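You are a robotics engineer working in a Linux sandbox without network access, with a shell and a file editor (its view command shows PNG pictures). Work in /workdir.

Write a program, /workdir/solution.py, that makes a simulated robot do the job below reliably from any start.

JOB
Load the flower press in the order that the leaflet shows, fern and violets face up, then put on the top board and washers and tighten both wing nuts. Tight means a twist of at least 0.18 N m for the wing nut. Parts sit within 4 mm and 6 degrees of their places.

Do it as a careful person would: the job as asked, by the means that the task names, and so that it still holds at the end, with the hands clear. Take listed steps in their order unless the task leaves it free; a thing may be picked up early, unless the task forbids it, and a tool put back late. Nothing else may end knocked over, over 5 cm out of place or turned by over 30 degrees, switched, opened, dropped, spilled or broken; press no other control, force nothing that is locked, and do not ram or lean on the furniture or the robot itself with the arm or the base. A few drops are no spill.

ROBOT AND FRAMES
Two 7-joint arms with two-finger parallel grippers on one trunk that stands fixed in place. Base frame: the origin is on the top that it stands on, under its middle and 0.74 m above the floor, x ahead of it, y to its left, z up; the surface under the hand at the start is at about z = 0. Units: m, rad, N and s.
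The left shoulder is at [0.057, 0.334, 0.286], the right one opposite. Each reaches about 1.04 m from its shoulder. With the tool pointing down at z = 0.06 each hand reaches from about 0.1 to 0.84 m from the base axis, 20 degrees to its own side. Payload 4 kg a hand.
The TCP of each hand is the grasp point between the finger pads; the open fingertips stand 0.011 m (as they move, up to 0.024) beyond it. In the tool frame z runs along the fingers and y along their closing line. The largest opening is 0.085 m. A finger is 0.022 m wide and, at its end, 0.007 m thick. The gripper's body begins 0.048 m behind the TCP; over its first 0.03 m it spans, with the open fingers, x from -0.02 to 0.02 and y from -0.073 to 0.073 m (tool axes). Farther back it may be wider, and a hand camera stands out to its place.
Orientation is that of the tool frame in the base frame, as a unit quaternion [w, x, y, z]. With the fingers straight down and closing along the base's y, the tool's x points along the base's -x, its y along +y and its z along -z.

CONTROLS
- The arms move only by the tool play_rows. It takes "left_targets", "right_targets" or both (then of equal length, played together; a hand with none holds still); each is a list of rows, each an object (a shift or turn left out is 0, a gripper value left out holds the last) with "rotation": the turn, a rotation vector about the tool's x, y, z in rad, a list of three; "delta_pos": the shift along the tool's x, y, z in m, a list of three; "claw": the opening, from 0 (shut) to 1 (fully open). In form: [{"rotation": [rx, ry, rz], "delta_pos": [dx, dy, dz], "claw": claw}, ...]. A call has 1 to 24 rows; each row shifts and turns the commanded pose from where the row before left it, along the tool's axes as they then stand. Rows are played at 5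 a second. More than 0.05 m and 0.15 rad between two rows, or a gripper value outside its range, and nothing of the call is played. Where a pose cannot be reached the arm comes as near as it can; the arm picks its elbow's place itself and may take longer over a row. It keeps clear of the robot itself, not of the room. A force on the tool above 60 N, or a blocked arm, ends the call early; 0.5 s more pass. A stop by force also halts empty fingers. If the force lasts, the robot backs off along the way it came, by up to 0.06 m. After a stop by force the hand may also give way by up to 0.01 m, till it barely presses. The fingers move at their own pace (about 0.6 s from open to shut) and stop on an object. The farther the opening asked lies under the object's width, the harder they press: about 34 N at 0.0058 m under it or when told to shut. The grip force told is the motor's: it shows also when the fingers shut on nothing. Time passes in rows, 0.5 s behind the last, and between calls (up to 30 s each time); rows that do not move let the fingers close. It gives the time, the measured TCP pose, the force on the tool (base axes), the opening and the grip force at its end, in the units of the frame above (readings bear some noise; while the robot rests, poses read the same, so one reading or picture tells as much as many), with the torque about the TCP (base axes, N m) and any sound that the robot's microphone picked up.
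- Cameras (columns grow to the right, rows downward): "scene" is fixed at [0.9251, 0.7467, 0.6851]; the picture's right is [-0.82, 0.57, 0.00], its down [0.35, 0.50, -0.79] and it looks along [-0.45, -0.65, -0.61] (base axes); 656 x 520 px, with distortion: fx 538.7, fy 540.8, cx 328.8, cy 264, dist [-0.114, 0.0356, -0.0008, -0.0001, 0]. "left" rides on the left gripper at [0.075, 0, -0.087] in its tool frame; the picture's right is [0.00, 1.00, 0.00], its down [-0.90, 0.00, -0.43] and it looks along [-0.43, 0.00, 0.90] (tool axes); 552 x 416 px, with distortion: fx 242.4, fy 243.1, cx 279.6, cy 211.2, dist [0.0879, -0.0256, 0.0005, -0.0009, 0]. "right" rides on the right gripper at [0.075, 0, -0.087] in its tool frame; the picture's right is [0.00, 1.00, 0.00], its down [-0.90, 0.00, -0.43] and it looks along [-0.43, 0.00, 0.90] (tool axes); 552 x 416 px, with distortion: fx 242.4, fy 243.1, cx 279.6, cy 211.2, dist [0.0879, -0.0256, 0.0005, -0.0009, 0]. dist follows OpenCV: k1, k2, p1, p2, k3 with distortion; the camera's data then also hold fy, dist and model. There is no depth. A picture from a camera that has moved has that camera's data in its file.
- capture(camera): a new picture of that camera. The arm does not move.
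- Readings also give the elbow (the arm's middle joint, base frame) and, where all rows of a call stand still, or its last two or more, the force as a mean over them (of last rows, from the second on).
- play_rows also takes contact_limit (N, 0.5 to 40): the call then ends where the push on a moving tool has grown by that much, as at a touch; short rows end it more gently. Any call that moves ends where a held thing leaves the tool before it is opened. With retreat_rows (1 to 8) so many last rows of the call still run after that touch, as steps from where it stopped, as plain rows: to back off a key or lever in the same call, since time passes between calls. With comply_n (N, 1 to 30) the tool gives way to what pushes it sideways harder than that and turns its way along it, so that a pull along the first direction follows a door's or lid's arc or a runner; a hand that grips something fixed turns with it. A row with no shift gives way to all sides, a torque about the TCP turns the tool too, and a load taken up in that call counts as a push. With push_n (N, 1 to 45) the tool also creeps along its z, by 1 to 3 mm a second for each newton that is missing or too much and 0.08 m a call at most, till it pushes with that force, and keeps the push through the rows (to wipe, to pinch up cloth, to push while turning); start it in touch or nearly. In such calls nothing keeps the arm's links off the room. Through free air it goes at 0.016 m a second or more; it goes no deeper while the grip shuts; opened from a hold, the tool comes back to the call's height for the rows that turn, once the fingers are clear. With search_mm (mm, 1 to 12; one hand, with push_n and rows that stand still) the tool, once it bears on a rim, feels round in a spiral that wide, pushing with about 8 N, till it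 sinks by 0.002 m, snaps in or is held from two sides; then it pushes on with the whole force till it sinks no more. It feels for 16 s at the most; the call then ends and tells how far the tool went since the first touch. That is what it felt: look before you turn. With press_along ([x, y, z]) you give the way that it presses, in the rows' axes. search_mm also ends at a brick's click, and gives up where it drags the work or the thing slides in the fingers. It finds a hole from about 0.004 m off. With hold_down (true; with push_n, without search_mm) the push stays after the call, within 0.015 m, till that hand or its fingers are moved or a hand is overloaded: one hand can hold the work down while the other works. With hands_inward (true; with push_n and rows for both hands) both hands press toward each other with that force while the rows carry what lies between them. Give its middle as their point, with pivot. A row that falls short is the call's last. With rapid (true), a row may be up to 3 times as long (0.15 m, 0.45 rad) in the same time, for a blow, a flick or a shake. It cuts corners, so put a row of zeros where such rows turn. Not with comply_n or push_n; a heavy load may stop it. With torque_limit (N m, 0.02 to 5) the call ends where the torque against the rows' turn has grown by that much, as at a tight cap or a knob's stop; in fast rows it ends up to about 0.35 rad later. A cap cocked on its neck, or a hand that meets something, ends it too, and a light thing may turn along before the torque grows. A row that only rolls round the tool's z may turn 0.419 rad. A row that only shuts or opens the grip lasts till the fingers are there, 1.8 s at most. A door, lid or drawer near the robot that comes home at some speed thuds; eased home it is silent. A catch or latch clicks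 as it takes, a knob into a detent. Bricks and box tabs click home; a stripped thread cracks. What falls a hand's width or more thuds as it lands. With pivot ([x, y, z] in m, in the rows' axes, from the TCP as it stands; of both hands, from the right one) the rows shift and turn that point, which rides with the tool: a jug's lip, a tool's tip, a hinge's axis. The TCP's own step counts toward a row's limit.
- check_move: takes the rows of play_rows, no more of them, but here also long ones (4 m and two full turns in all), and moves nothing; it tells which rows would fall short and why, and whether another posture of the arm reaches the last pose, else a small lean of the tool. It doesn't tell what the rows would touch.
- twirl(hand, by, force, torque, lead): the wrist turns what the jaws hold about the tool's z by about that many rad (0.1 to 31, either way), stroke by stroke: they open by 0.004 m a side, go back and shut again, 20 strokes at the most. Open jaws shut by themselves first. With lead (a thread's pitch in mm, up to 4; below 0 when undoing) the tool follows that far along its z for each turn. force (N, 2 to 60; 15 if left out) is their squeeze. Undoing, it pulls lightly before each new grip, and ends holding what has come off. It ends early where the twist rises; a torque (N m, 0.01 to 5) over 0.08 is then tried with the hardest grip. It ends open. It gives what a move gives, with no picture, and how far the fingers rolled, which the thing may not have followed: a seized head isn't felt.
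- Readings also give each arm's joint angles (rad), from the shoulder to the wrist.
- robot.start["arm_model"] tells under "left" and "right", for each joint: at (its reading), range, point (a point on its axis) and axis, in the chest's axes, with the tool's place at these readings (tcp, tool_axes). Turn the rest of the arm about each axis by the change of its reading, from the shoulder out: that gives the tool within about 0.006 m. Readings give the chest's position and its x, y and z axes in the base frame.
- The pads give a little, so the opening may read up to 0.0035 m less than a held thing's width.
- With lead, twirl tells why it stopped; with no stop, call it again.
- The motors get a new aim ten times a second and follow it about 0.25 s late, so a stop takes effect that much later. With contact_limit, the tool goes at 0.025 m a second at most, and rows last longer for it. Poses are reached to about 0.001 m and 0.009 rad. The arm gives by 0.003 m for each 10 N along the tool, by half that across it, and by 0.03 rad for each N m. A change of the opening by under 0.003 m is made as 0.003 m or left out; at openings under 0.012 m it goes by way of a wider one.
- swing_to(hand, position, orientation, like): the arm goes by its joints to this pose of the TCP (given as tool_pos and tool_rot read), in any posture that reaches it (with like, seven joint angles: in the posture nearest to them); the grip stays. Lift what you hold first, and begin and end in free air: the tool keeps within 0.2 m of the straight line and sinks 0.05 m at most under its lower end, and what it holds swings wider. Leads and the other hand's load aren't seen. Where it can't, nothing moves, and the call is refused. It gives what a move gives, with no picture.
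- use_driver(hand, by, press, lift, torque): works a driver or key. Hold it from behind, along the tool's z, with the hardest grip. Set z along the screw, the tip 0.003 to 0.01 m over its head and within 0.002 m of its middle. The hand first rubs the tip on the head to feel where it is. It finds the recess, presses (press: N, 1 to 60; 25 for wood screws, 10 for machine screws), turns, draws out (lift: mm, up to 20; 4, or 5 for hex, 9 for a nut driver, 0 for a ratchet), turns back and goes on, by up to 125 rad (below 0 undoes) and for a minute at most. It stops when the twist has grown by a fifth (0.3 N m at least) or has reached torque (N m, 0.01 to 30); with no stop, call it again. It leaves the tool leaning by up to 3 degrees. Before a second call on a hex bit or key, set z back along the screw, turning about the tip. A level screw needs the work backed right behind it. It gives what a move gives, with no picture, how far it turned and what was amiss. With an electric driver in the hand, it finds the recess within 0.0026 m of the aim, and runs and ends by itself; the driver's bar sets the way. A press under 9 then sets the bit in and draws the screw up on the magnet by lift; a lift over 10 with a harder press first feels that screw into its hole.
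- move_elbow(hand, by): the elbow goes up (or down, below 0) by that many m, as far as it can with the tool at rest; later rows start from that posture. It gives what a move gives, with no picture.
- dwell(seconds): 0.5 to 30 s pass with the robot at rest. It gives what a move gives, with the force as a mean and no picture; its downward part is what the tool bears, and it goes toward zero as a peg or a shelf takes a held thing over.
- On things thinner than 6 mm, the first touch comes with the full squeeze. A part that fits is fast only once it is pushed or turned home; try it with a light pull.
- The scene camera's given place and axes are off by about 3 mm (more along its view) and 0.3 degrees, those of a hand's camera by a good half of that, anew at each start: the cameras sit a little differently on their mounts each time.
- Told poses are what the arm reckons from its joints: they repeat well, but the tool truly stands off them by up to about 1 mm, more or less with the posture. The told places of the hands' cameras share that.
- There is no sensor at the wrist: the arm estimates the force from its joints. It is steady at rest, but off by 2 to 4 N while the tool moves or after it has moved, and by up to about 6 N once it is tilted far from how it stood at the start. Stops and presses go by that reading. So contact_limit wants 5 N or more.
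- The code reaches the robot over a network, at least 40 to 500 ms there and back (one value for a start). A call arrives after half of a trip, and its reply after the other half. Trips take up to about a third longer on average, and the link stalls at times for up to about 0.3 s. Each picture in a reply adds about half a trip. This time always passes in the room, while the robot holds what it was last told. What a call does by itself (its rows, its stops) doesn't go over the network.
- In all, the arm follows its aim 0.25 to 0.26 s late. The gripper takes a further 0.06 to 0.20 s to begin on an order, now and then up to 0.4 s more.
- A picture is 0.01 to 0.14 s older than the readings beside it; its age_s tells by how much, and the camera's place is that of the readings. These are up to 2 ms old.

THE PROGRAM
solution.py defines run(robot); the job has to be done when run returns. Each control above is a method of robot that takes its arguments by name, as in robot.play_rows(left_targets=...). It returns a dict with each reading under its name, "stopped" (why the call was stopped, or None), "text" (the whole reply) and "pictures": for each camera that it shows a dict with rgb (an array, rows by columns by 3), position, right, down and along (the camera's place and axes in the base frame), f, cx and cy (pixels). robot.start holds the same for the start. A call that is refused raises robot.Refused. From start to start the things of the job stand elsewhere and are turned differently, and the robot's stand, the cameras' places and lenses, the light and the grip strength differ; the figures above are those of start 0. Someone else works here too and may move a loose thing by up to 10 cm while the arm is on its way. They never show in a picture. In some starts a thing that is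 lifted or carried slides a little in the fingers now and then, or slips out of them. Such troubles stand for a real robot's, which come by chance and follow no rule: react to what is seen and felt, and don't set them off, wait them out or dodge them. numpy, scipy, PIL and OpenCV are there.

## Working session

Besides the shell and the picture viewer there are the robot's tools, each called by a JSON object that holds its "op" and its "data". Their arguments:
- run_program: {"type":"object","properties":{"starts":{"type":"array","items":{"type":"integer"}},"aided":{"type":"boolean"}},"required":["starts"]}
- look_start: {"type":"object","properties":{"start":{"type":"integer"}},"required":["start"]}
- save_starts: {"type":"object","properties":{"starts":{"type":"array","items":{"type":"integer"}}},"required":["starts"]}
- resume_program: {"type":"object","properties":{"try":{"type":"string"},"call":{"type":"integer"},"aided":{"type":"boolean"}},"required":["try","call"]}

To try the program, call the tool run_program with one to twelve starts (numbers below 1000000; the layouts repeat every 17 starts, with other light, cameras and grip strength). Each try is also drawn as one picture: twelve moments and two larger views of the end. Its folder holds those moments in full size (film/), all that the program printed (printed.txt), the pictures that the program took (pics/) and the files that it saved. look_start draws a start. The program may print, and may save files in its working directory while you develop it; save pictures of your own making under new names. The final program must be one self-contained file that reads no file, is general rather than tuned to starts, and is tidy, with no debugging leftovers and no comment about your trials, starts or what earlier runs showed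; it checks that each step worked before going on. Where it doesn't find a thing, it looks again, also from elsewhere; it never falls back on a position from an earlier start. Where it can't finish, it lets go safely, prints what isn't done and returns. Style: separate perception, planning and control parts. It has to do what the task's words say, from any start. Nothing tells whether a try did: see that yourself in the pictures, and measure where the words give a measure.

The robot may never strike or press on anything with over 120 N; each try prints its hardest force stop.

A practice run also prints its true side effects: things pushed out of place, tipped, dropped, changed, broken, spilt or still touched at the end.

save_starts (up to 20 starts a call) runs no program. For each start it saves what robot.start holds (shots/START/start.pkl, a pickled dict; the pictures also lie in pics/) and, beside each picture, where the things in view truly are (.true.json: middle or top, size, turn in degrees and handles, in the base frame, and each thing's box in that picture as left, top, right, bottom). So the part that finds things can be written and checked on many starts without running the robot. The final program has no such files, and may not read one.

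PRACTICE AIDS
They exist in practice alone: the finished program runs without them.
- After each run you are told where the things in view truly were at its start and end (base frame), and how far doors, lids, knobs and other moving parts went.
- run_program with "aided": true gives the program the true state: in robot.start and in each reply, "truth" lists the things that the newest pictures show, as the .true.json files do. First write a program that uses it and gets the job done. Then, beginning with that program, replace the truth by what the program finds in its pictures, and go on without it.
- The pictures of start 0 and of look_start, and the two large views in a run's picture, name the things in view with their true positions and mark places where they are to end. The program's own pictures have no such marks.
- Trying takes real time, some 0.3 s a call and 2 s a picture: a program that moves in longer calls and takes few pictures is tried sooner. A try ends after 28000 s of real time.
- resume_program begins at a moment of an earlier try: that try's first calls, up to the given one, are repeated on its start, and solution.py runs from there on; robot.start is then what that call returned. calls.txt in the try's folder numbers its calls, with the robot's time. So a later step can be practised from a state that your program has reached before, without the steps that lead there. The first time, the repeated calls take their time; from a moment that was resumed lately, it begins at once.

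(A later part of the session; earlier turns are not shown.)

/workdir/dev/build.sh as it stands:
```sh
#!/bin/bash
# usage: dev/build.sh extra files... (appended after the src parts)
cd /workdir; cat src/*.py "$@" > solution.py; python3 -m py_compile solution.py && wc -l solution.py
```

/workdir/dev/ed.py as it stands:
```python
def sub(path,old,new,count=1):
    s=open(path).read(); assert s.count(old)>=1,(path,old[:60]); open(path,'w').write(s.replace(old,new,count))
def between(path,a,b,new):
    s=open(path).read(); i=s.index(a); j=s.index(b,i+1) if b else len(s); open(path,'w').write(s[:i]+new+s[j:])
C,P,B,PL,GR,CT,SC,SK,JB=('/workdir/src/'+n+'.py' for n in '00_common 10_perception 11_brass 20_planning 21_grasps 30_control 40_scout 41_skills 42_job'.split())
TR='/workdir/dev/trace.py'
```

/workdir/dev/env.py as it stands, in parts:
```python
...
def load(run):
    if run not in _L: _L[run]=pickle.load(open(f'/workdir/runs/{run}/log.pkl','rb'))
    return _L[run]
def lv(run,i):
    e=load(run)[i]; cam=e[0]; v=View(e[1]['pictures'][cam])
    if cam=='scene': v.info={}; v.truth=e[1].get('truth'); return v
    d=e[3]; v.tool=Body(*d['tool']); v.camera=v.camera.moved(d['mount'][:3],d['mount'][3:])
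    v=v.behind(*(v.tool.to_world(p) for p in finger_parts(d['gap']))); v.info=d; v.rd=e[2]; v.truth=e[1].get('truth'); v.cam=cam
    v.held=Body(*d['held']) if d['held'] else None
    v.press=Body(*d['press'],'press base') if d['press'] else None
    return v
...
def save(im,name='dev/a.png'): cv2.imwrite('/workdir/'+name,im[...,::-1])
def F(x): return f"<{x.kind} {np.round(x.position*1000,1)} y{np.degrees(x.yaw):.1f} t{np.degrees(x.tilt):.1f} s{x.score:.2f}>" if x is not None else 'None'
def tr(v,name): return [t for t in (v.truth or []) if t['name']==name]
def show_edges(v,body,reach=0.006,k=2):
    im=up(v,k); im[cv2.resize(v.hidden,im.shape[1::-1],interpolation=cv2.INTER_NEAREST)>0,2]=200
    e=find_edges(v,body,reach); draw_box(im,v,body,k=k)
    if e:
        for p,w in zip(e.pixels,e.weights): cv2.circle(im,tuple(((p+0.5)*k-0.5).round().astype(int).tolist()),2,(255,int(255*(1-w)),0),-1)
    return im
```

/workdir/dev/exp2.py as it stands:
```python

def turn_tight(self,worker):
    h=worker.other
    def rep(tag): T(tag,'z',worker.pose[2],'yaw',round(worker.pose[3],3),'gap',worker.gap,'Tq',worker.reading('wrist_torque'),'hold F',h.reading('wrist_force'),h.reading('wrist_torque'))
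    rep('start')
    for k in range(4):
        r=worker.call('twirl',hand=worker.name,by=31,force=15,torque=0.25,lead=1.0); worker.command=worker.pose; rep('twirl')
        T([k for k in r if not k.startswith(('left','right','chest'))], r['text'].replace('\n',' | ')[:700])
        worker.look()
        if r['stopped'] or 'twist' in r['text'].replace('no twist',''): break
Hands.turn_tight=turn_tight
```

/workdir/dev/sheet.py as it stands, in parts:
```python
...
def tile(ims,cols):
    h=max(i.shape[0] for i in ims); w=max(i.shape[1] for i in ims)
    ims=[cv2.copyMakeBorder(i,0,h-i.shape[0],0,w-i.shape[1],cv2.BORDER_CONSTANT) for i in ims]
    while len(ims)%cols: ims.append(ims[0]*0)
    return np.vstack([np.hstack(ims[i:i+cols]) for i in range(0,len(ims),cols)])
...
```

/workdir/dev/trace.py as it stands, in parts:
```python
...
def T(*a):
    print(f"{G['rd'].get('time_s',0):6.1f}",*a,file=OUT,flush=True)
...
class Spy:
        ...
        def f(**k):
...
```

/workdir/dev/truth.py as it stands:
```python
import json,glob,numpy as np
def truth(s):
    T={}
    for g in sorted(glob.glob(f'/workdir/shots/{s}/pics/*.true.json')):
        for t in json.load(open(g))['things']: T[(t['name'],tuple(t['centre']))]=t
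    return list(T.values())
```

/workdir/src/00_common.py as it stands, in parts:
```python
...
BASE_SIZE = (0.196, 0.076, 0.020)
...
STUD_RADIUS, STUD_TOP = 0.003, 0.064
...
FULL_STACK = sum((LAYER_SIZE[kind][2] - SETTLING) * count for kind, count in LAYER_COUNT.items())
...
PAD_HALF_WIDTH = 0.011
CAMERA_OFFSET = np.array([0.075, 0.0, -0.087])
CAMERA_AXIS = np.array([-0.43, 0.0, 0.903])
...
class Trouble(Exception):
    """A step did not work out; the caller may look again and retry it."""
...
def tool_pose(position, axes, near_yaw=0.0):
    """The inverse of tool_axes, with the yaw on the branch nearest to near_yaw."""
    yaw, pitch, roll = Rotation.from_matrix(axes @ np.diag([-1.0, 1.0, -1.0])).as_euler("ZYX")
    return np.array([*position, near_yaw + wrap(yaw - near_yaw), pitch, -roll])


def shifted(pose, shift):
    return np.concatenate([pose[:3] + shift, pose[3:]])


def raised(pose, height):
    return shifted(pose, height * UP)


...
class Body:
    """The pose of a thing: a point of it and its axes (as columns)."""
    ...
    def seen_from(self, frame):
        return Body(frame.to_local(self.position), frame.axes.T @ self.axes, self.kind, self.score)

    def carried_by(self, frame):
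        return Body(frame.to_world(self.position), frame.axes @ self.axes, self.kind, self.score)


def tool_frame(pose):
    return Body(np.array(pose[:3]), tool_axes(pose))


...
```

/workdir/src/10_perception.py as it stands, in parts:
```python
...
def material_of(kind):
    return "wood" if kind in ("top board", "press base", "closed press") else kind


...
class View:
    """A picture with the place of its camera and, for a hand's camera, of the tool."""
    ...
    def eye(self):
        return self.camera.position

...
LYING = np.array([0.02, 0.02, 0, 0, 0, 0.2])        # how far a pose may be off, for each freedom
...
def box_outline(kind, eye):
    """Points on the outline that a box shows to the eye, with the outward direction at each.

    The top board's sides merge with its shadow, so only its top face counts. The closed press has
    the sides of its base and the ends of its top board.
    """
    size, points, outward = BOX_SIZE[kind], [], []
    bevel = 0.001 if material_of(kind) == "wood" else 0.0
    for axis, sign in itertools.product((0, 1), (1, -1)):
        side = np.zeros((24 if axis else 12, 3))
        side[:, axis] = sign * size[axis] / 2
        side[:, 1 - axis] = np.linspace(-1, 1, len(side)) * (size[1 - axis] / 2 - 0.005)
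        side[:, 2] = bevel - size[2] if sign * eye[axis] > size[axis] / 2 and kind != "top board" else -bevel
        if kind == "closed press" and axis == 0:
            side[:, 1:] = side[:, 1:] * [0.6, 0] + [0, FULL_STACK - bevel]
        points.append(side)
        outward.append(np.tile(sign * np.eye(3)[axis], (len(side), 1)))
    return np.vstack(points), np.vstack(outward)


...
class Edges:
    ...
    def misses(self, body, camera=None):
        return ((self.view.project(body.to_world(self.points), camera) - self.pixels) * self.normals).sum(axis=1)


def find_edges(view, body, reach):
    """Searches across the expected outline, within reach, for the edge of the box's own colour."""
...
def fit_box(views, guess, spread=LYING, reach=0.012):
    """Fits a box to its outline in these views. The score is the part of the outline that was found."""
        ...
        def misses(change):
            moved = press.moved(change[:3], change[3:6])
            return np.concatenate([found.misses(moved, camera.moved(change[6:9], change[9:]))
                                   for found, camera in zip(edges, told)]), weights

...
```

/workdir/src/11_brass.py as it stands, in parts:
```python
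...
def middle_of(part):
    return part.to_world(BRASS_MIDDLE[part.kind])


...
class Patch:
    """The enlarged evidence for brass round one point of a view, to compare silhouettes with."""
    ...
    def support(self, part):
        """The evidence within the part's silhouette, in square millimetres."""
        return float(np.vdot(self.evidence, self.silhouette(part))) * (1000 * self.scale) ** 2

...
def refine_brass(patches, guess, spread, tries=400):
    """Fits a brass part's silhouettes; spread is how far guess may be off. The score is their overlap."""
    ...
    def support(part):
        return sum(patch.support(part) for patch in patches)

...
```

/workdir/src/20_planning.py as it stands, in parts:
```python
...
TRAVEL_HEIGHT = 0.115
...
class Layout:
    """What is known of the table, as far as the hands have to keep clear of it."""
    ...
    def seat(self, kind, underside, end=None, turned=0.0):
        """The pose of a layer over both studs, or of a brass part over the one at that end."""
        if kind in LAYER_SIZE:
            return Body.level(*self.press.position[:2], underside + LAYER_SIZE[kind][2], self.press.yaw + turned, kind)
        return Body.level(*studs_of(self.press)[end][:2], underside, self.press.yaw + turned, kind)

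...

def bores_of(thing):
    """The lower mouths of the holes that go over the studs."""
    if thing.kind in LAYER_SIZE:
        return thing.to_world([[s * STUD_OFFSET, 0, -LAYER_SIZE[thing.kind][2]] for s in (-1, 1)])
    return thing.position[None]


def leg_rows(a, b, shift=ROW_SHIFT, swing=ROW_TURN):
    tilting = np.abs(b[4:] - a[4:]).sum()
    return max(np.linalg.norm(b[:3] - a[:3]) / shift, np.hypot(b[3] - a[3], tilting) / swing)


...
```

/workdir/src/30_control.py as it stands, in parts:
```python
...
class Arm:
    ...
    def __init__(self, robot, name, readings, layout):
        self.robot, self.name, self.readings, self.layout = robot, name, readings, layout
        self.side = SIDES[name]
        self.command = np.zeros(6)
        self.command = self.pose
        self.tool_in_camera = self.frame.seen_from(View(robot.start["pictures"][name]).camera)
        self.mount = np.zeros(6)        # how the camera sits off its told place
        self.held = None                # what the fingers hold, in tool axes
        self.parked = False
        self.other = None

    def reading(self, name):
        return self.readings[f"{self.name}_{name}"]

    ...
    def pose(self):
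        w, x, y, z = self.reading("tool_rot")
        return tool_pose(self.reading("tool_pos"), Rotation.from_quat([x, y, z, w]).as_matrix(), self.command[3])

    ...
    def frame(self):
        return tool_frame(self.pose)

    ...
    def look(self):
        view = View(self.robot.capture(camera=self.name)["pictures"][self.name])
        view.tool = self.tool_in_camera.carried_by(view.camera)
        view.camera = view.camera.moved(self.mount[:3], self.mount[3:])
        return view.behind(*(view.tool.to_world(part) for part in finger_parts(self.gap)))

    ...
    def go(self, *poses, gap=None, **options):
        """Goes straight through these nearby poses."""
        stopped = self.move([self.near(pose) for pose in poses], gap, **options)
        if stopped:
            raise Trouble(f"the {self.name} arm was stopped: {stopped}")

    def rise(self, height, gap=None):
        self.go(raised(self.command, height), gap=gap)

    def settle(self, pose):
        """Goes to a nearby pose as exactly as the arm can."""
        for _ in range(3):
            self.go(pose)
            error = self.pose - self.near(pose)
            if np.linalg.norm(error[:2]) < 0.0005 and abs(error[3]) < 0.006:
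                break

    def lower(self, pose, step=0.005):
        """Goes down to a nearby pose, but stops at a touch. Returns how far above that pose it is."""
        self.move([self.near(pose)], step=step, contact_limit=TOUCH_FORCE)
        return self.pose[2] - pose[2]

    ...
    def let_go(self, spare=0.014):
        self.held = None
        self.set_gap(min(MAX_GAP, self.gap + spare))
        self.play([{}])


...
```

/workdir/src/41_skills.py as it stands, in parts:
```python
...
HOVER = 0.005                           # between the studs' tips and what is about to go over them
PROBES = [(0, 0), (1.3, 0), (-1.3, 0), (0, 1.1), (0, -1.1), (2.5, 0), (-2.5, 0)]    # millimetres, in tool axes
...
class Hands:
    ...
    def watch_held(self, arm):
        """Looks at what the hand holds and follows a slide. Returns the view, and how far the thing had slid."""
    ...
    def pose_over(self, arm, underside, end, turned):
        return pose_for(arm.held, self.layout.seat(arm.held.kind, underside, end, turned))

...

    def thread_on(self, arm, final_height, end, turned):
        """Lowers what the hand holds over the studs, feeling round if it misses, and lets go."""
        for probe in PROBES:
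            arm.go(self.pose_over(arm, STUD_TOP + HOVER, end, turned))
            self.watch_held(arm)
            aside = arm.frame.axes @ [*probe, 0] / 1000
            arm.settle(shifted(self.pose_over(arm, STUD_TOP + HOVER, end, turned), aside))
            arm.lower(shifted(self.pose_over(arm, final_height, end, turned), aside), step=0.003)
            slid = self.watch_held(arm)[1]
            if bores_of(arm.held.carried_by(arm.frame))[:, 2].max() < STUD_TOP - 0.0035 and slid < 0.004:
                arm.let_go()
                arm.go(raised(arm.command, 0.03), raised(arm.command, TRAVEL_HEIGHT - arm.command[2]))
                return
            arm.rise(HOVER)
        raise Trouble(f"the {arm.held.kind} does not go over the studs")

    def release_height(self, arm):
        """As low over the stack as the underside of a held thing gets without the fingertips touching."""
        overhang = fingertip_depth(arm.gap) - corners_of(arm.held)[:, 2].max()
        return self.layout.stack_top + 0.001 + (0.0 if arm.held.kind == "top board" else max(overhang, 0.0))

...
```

```bash
cd /workdir; grep -B9 -A14 "slipped" runs/013_start0/trace.txt | grep -v "play_rows stopped in row . (.*changed" | cut -c1-190 | head -30; cat > /tmp/a.py <<'EOF'
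import sys; sys.path.insert(0,'/workdir/dev')
from env import *
res=[]
for s in list(range(34))+[1000,50001,777777]:
    d=pickle.load(open(f'/workdir/shots/{s}/start.pkl','rb'))
    for arm in ('left','right'):
        v=View(d['pictures'][arm]); w,x,y,z=d[arm+'_tool_rot']; R=Rotation.from_quat([x,y,z,w]).as_matrix()
        res.append([*(R.T@(v.eye-d[arm+'_tool_pos'])*1000),*np.degrees(Rotation.from_matrix(R.T@v.camera.axes).as_euler('ZYX'))])
res=np.array(res); print(res.mean(0),res.std(0),res.min(0),res.max(0),sep='\n')
ims=[]
for run in ('013_start5','013_start8'):
    L=load(run); idx=[i for i,e in enumerate(L) if len(e)>3 and not e[3]['held'] and len(e[3]['stack'])==7 and tr(lv(run,i),'top board') and tr(lv(run,i),'top board')[0]['centre'][2]>0.04]
    print(idx)
    for i in idx[:2]:
        v=lv(run,i); g=Body(v.press.position,v.press.axes,'closed press'); b=fit_box([v],g,LYING+[0,0,0.0005,0,0,0],0.006); print(F(g),F(b),tr(v,'press base')[0]['centre'])
        ims.append(show_edges(v,g,k=2)[:,330:780])
save(tile(ims,4))
EOF
python3 /tmp/a.py
```

```text
 201.4 note_stacked V35 violet blotter -> True 
 201.4 load_layer False violet blotter -> None ======
 204.3 begin  -> Opt(left [ 413.  -157.2  115.5][-87.7   0.   -0. ] c0) 
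 204.3 measure_layer left <cover blotter [ 413.  -157.2   16. ] y92.3 t0.0 s1.00> -> <cover blotter [ 419.7 -152.    16.3] y92.2 t0.0 s1.00> 
 208.0 settle left [ 419.7 -152.    52.8][-87.8   0.   -0. ] -> None err [ 0.2  0.4 -0.3][ 0.1 -0.3  0. ]
 209.6 lower left [ 419.7 -152.    30.8][-87.8   0.   -0. ] -> -0.0011 err [-0.1  0.1 -1.1][ 0.1 -0.2  0.1] F[0.1, 0.0, 0.0]
 212.0 close_on left Grasp([ 419.7 -152.    30.8][-87.8   0.   -0. ] feel=False c0) -> None gap 0.05 F 33.9 J [ 1.   1.   0.2  1.2 -0.2  0.9 -2.4]
 213.0 lift  -> None <cover blotter [-0.1  0.  14.4] y0.1 t179.7 s1.00>
 213.0     play_rows stopped in row 12 (left hand): the held thing left the tool; the commanded pose is now the measured one 
 216.3 !! begin  Trouble the cover blotter slipped out of the left hand
 216.3 !! load_layer False cover blotter Trouble the cover blotter slipped out of the left hand
 219.4 begin  -> Opt(left [450.4  80.  115. ][269.7   0.    0. ] c0) 
 219.4 measure_press V37 -> True <press base [450.5  80.   20. ] y89.7 t0.0 s0.83>
 219.4 measure_press V37 -> True <press base [450.5  80.   20. ] y89.7 t0.0 s0.83>
 219.4 note_stacked V37 cover blotter -> False 
 228.7 begin  -> Opt(left [373.3  77.  113.5][161.4   0.   -0. ] c0) 
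 231.1 begin  -> Opt(left [351.1  10.4 133.3][161.4   0.   -0.1] c0) 
 232.3 measure_layer left <cover blotter [373.3  77.   14. ] y161.4 t0.0 s0.31> -> <cover blotter [371.5  93.7  21.9] y174.8 t12.9 s1.00> 
 241.4 begin  -> Opt(right [368.3  94.2 121.1][174.8  12.9  -0.9] c0) 
 241.4 measure_layer right <cover blotter [371.5  93.7  21.9] y174.8 t12.9 s1.00> -> <cover blotter [372.3  93.9  21.4] y175.1 t12.9 s1.00> 
 245.1 settle right [369.1  94.4  57.6][175.1  12.9  -0.9] -> None err [-0.3 -0.3 -0.5][ 0.  -0.3 -0. ]
 246.7 lower right [369.1  94.4  35.6][175.1  12.9  -0.9] -> 0.0001 err [0.2 0.3 0.1][ 0.  -0.3 -0. ] F[1.4, 0.8, 3.4]
 249.3 close_on right Grasp([369.1  94.4  35.6][175.1  12.9  -0.9] feel=False c0) -> None gap 0.05 F 34.0 J [ 1.1  0.8  0.1  1.7  0.3  0.6 -1.4]
 250.3 lift  -> None <cover blotter [-0.1  0.  14.6] y-179.9 t179.8 s1.00>
 251.5 begin  -> Opt(right [375.5  80.4 150. ][179.7   0.    0. ] c0) 
[ 75.11  -0.01 -87.46  90.    -0.01 -25.48]
[0.63 0.71 0.24 0.07 0.06 0.06]
[ 74.    -1.8  -88.05  89.84  -0.13 -25.63]
[ 76.7    1.57 -86.9   90.16   0.12 -25.34]
[48, 49, 50, 52]
<closed press [419.2  -9.1  20. ] y112.0 t0.0 s0.00> <closed press [419.7 -11.2  20.4] y111.9 t0.0 s0.50> [0.419, -0.009, 0.032]
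<closed press [419.2  -9.1  20. ] y112.0 t0.0 s0.00> <closed press [419.5 -11.3  20.5] y111.9 t0.0 s0.50> [0.419, -0.009, 0.032]
[70, 71]
<closed press [427.1 -16.2  20. ] y109.5 t0.0 s0.00> <closed press [428.  -17.   20.5] y109.3 t0.0 s0.50> [0.428, -0.016, 0.032]
<closed press [427.1 -16.2  20. ] y109.5 t0.0 s0.00> <closed press [427.9 -16.9  20.6] y109.3 t0.0 s0.50> [0.428, -0.016, 0.032]
```

View /workdir/dev/a.png

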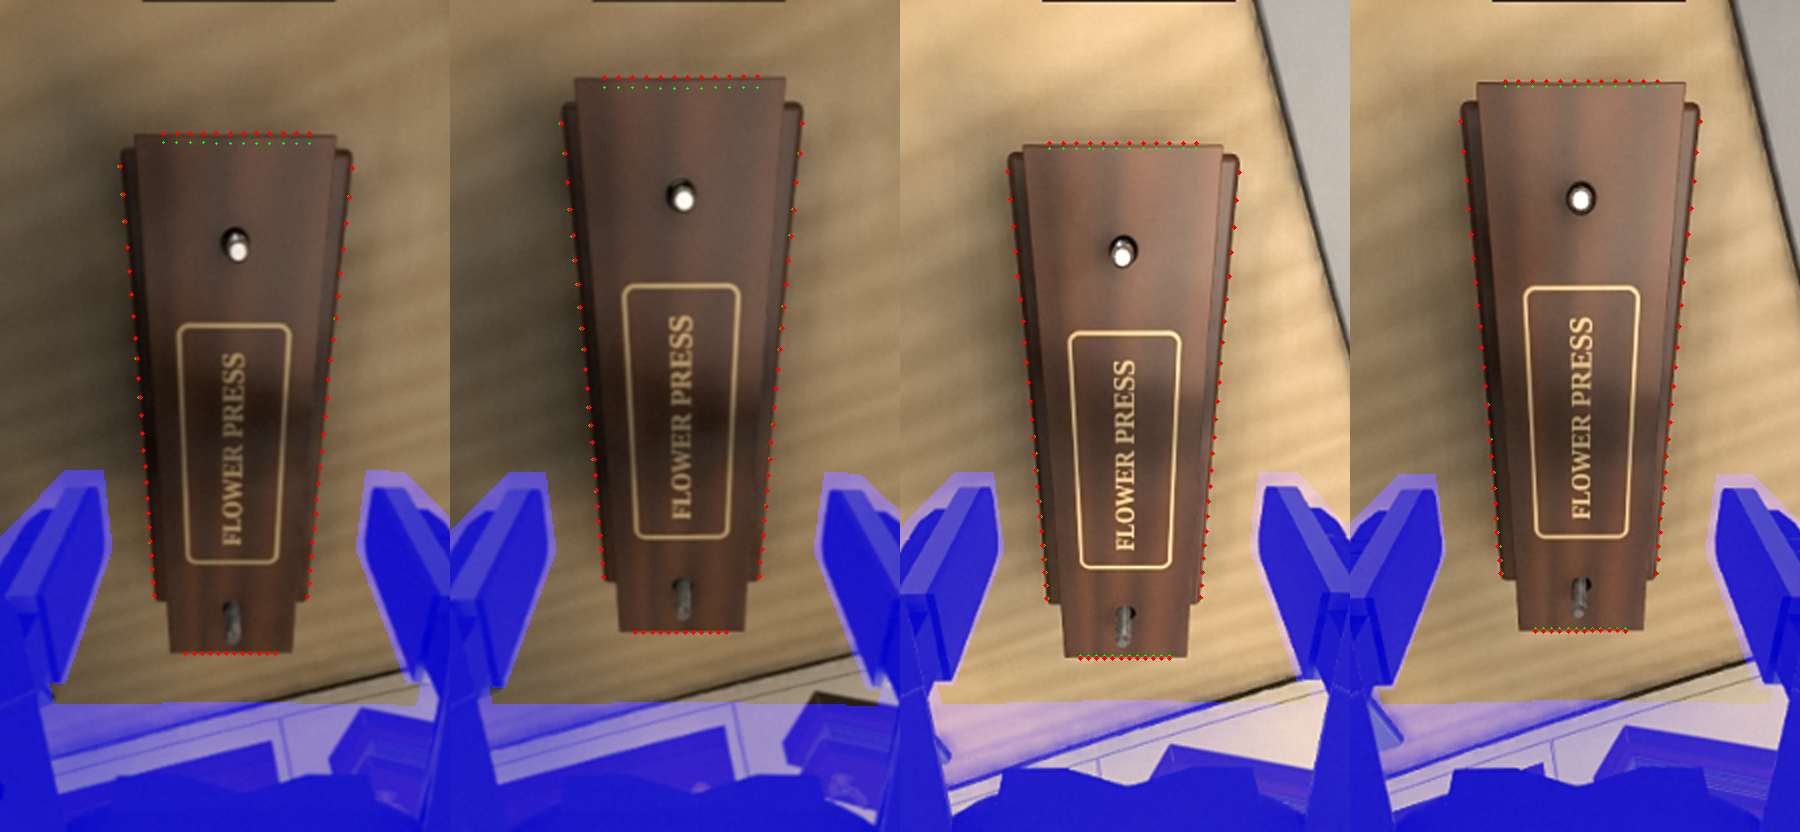

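```bash
cd /workdir; python3 - <<'EOF'
import sys; sys.path.insert(0,'dev')
from ed import *
sub(P,'''    bevel = 0.001 if material_of(kind) == "wood" else 0.0
''','''    bevel = 0.001 if size is BASE_SIZE else 0.0
''')
sub(P,'[0, FULL_STACK - bevel]','[0, FULL_STACK]')
between(C,'CAMERA_OFFSET = ','UP = ','''CAMERA_OFFSET = np.array([0.0751, 0.0, -0.0875])
CAMERA_AXIS = np.array([-0.4302, 0.0, 0.9027])
''')
sub(C,'''def tool_frame(pose):''','''TOOL_IN_CAMERA = Body(np.zeros(3), np.eye(3)).seen_from(
    Body(CAMERA_OFFSET, np.column_stack([[0, 1, 0], np.cross(CAMERA_AXIS, [0, 1, 0]), CAMERA_AXIS])))


def tool_frame(pose):''')
sub(CT,'''        self.command = np.zeros(6)
        self.command = self.pose
        self.tool_in_camera = self.frame.seen_from(View(robot.start["pictures"][name]).camera)
''','''        self.offset = np.zeros(3)       # from the tool's readings to where its camera's told place puts it
        self.command = np.zeros(6)
        self.command = self.pose
''')
sub(CT,'''        return tool_pose(self.reading("tool_pos"), Rotation.from_quat([x, y, z, w]).as_matrix(), self.command[3])''',
'''        axes = Rotation.from_quat([x, y, z, w]).as_matrix()
        return tool_pose(self.reading("tool_pos") + self.offset, axes, self.command[3])''')
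sub(CT,'''        view.tool = self.tool_in_camera.carried_by(view.camera)
''','''        view.tool = TOOL_IN_CAMERA.carried_by(view.camera)
        correction = 0.5 * (view.tool.position - self.pose[:3])
        self.offset, self.command = self.offset + correction, shifted(self.command, correction)
''')
between(SK,'    def thread_on','    def release_height','''    def thread_on(self, arm, final_height, end, turned):
        """Lowers what the hand holds over the studs, feeling round if it misses, and lets go."""
        for probe in PROBES:
            arm.go(self.pose_over(arm, STUD_TOP + HOVER, end, turned))
            self.watch_held(arm)
            aside = arm.frame.axes @ [*probe, 0] / 1000
            arm.settle(shifted(self.pose_over(arm, STUD_TOP + HOVER, end, turned), aside))
            went_down = arm.lower(shifted(self.pose_over(arm, final_height, end, turned), aside), step=0.003) < 0.005
            if went_down and (end is None or self.watch_held(arm)[1] < 0.004):
                arm.let_go()
                arm.go(raised(arm.command, 0.03), raised(arm.command, TRAVEL_HEIGHT - arm.command[2]))
                return
            arm.rise(HOVER + final_height * went_down * 0)
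        raise Trouble(f"the {arm.held.kind} does not go over the studs")

''')
sub(SK,'arm.rise(HOVER + final_height * went_down * 0)','arm.rise(0.016 if went_down else HOVER)')
between(PL,'def bores_of','def leg_rows','')
EOF
cat > /tmp/a.py <<'EOF'
import sys; sys.path.insert(0,'/workdir/dev')
from env import *
import env
print(TOOL_IN_CAMERA)
for run,idx in (('013_start5',(48,49,50,52)),('013_start8',(70,71))):
    for i in idx:
        v=lv(run,i); g=Body(v.press.position,v.press.axes,'closed press'); b=fit_box([v],g,LYING+[0,0,0.0005,0,0,0],0.006); e=find_edges(v,b,0.001); m=e.misses(b)
        print(F(b),tr(v,'press base')[0]['centre'],tr(v,'top board')[0]['foot_top_z'],tr(v,'top board')[0]['size'],np.array([m[(e.points[:,0]*s>0.095)].mean() for s in (1,-1)]),m[~e.on_end].mean().round(2))
        lay=Layout(press=b,stack=['vent card','fern blotter','cover blotter','vent card','violet blotter','cover blotter','vent card','top board']); b.position[2]=0.02
        for end in (0,1):
            g=lay.seat('stud',STUD_TOP,end); p=Patch(v,middle_of(g),steel_evidence); f=refine_brass([p],g,np.array([0.001,0.001,0,0,0,0])); print('    stud',end,b.axes.T@(f.position-g.position)*1000,round(f.score,2),round(p.support(f)))
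EOF
python3 /tmp/a.py
```

```text
Body(position=array([0.  , 0.03, 0.11]), axes=array([[ 0.  ,  1.  ,  0.  ],
       [-0.9 ,  0.  , -0.43],
       [-0.43,  0.  ,  0.9 ]]), kind='', score=0.0)
<closed press [419.7 -11.1  20.7] y111.9 t0.0 s1.00> [0.419, -0.009, 0.032] [0.036, 0.048] [0.196, 0.054, 0.012] [-0.42 -0.14] 0.24
    stud 0 [ 1.   -0.02  0.  ] 0.85 26
    stud 1 [0.75 0.82 0.  ] 0.91 70
<closed press [419.4 -11.1  20.5] y111.9 t0.0 s1.00> [0.419, -0.009, 0.032] [0.036, 0.048] [0.196, 0.054, 0.012] [-0.32 -0.09] 0.22
    stud 0 [0.76 0.04 0.  ] 0.81 22
    stud 1 [0.39 0.48 0.  ] 0.9 65
<closed press [419.5 -11.   20.7] y111.9 t0.0 s1.00> [0.419, -0.009, 0.032] [0.036, 0.048] [0.196, 0.054, 0.012] [-0.36 -0.12] 0.2
    stud 0 [ 0.82 -0.26  0.  ] 0.77 25
    stud 1 [0.63 0.84 0.  ] 0.87 61
<closed press [417.5  -9.9  20.6] y112.2 t0.0 s1.00> [0.419, -0.009, 0.032] [0.036, 0.048] [0.196, 0.054, 0.012] [-0.35 -0.12] 0.24
    stud 0 [ 0.42 -0.15  0.  ] 0.67 8
    stud 1 [0.24 0.34 0.  ] 0.88 64
<closed press [428.  -16.9  20.7] y109.3 t0.0 s1.00> [0.428, -0.016, 0.032] [0.036, 0.048] [0.196, 0.054, 0.012] [-0.35 -0.14] 0.24
    stud 0 [-0.01 -0.12  0.  ] 0.71 18
    stud 1 [-0.32  0.42  0.  ] 0.84 55
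<closed press [427.9 -16.7  20.7] y109.3 t0.0 s1.00> [0.428, -0.016, 0.032] [0.036, 0.048] [0.196, 0.054, 0.012] [-0.37 -0.12] 0.2
    stud 0 [0.04 0.12 0.  ] 0.72 17
    stud 1 [0.13 0.56 0.  ] 0.77 44
```

```bash
cd /workdir && python3 dev/lint.py; dev/build.sh dev/trace.py dev/exp2.py; wc -l src/*.py solution.py
```

```text
undefined set()
unused {'THREAD_PITCH', 'NUT_HEIGHT', 'ROW_ROLL'}
unknown attrs {'turn_tight'}
long lines 17
2082 solution.py
   156 src/00_common.py
   429 src/10_perception.py
   164 src/11_brass.py
   256 src/20_planning.py
   169 src/21_grasps.py
   256 src/30_control.py
   200 src/40_scout.py
   252 src/41_skills.py
   115 src/42_job.py
  2082 solution.py
  4079 total
```

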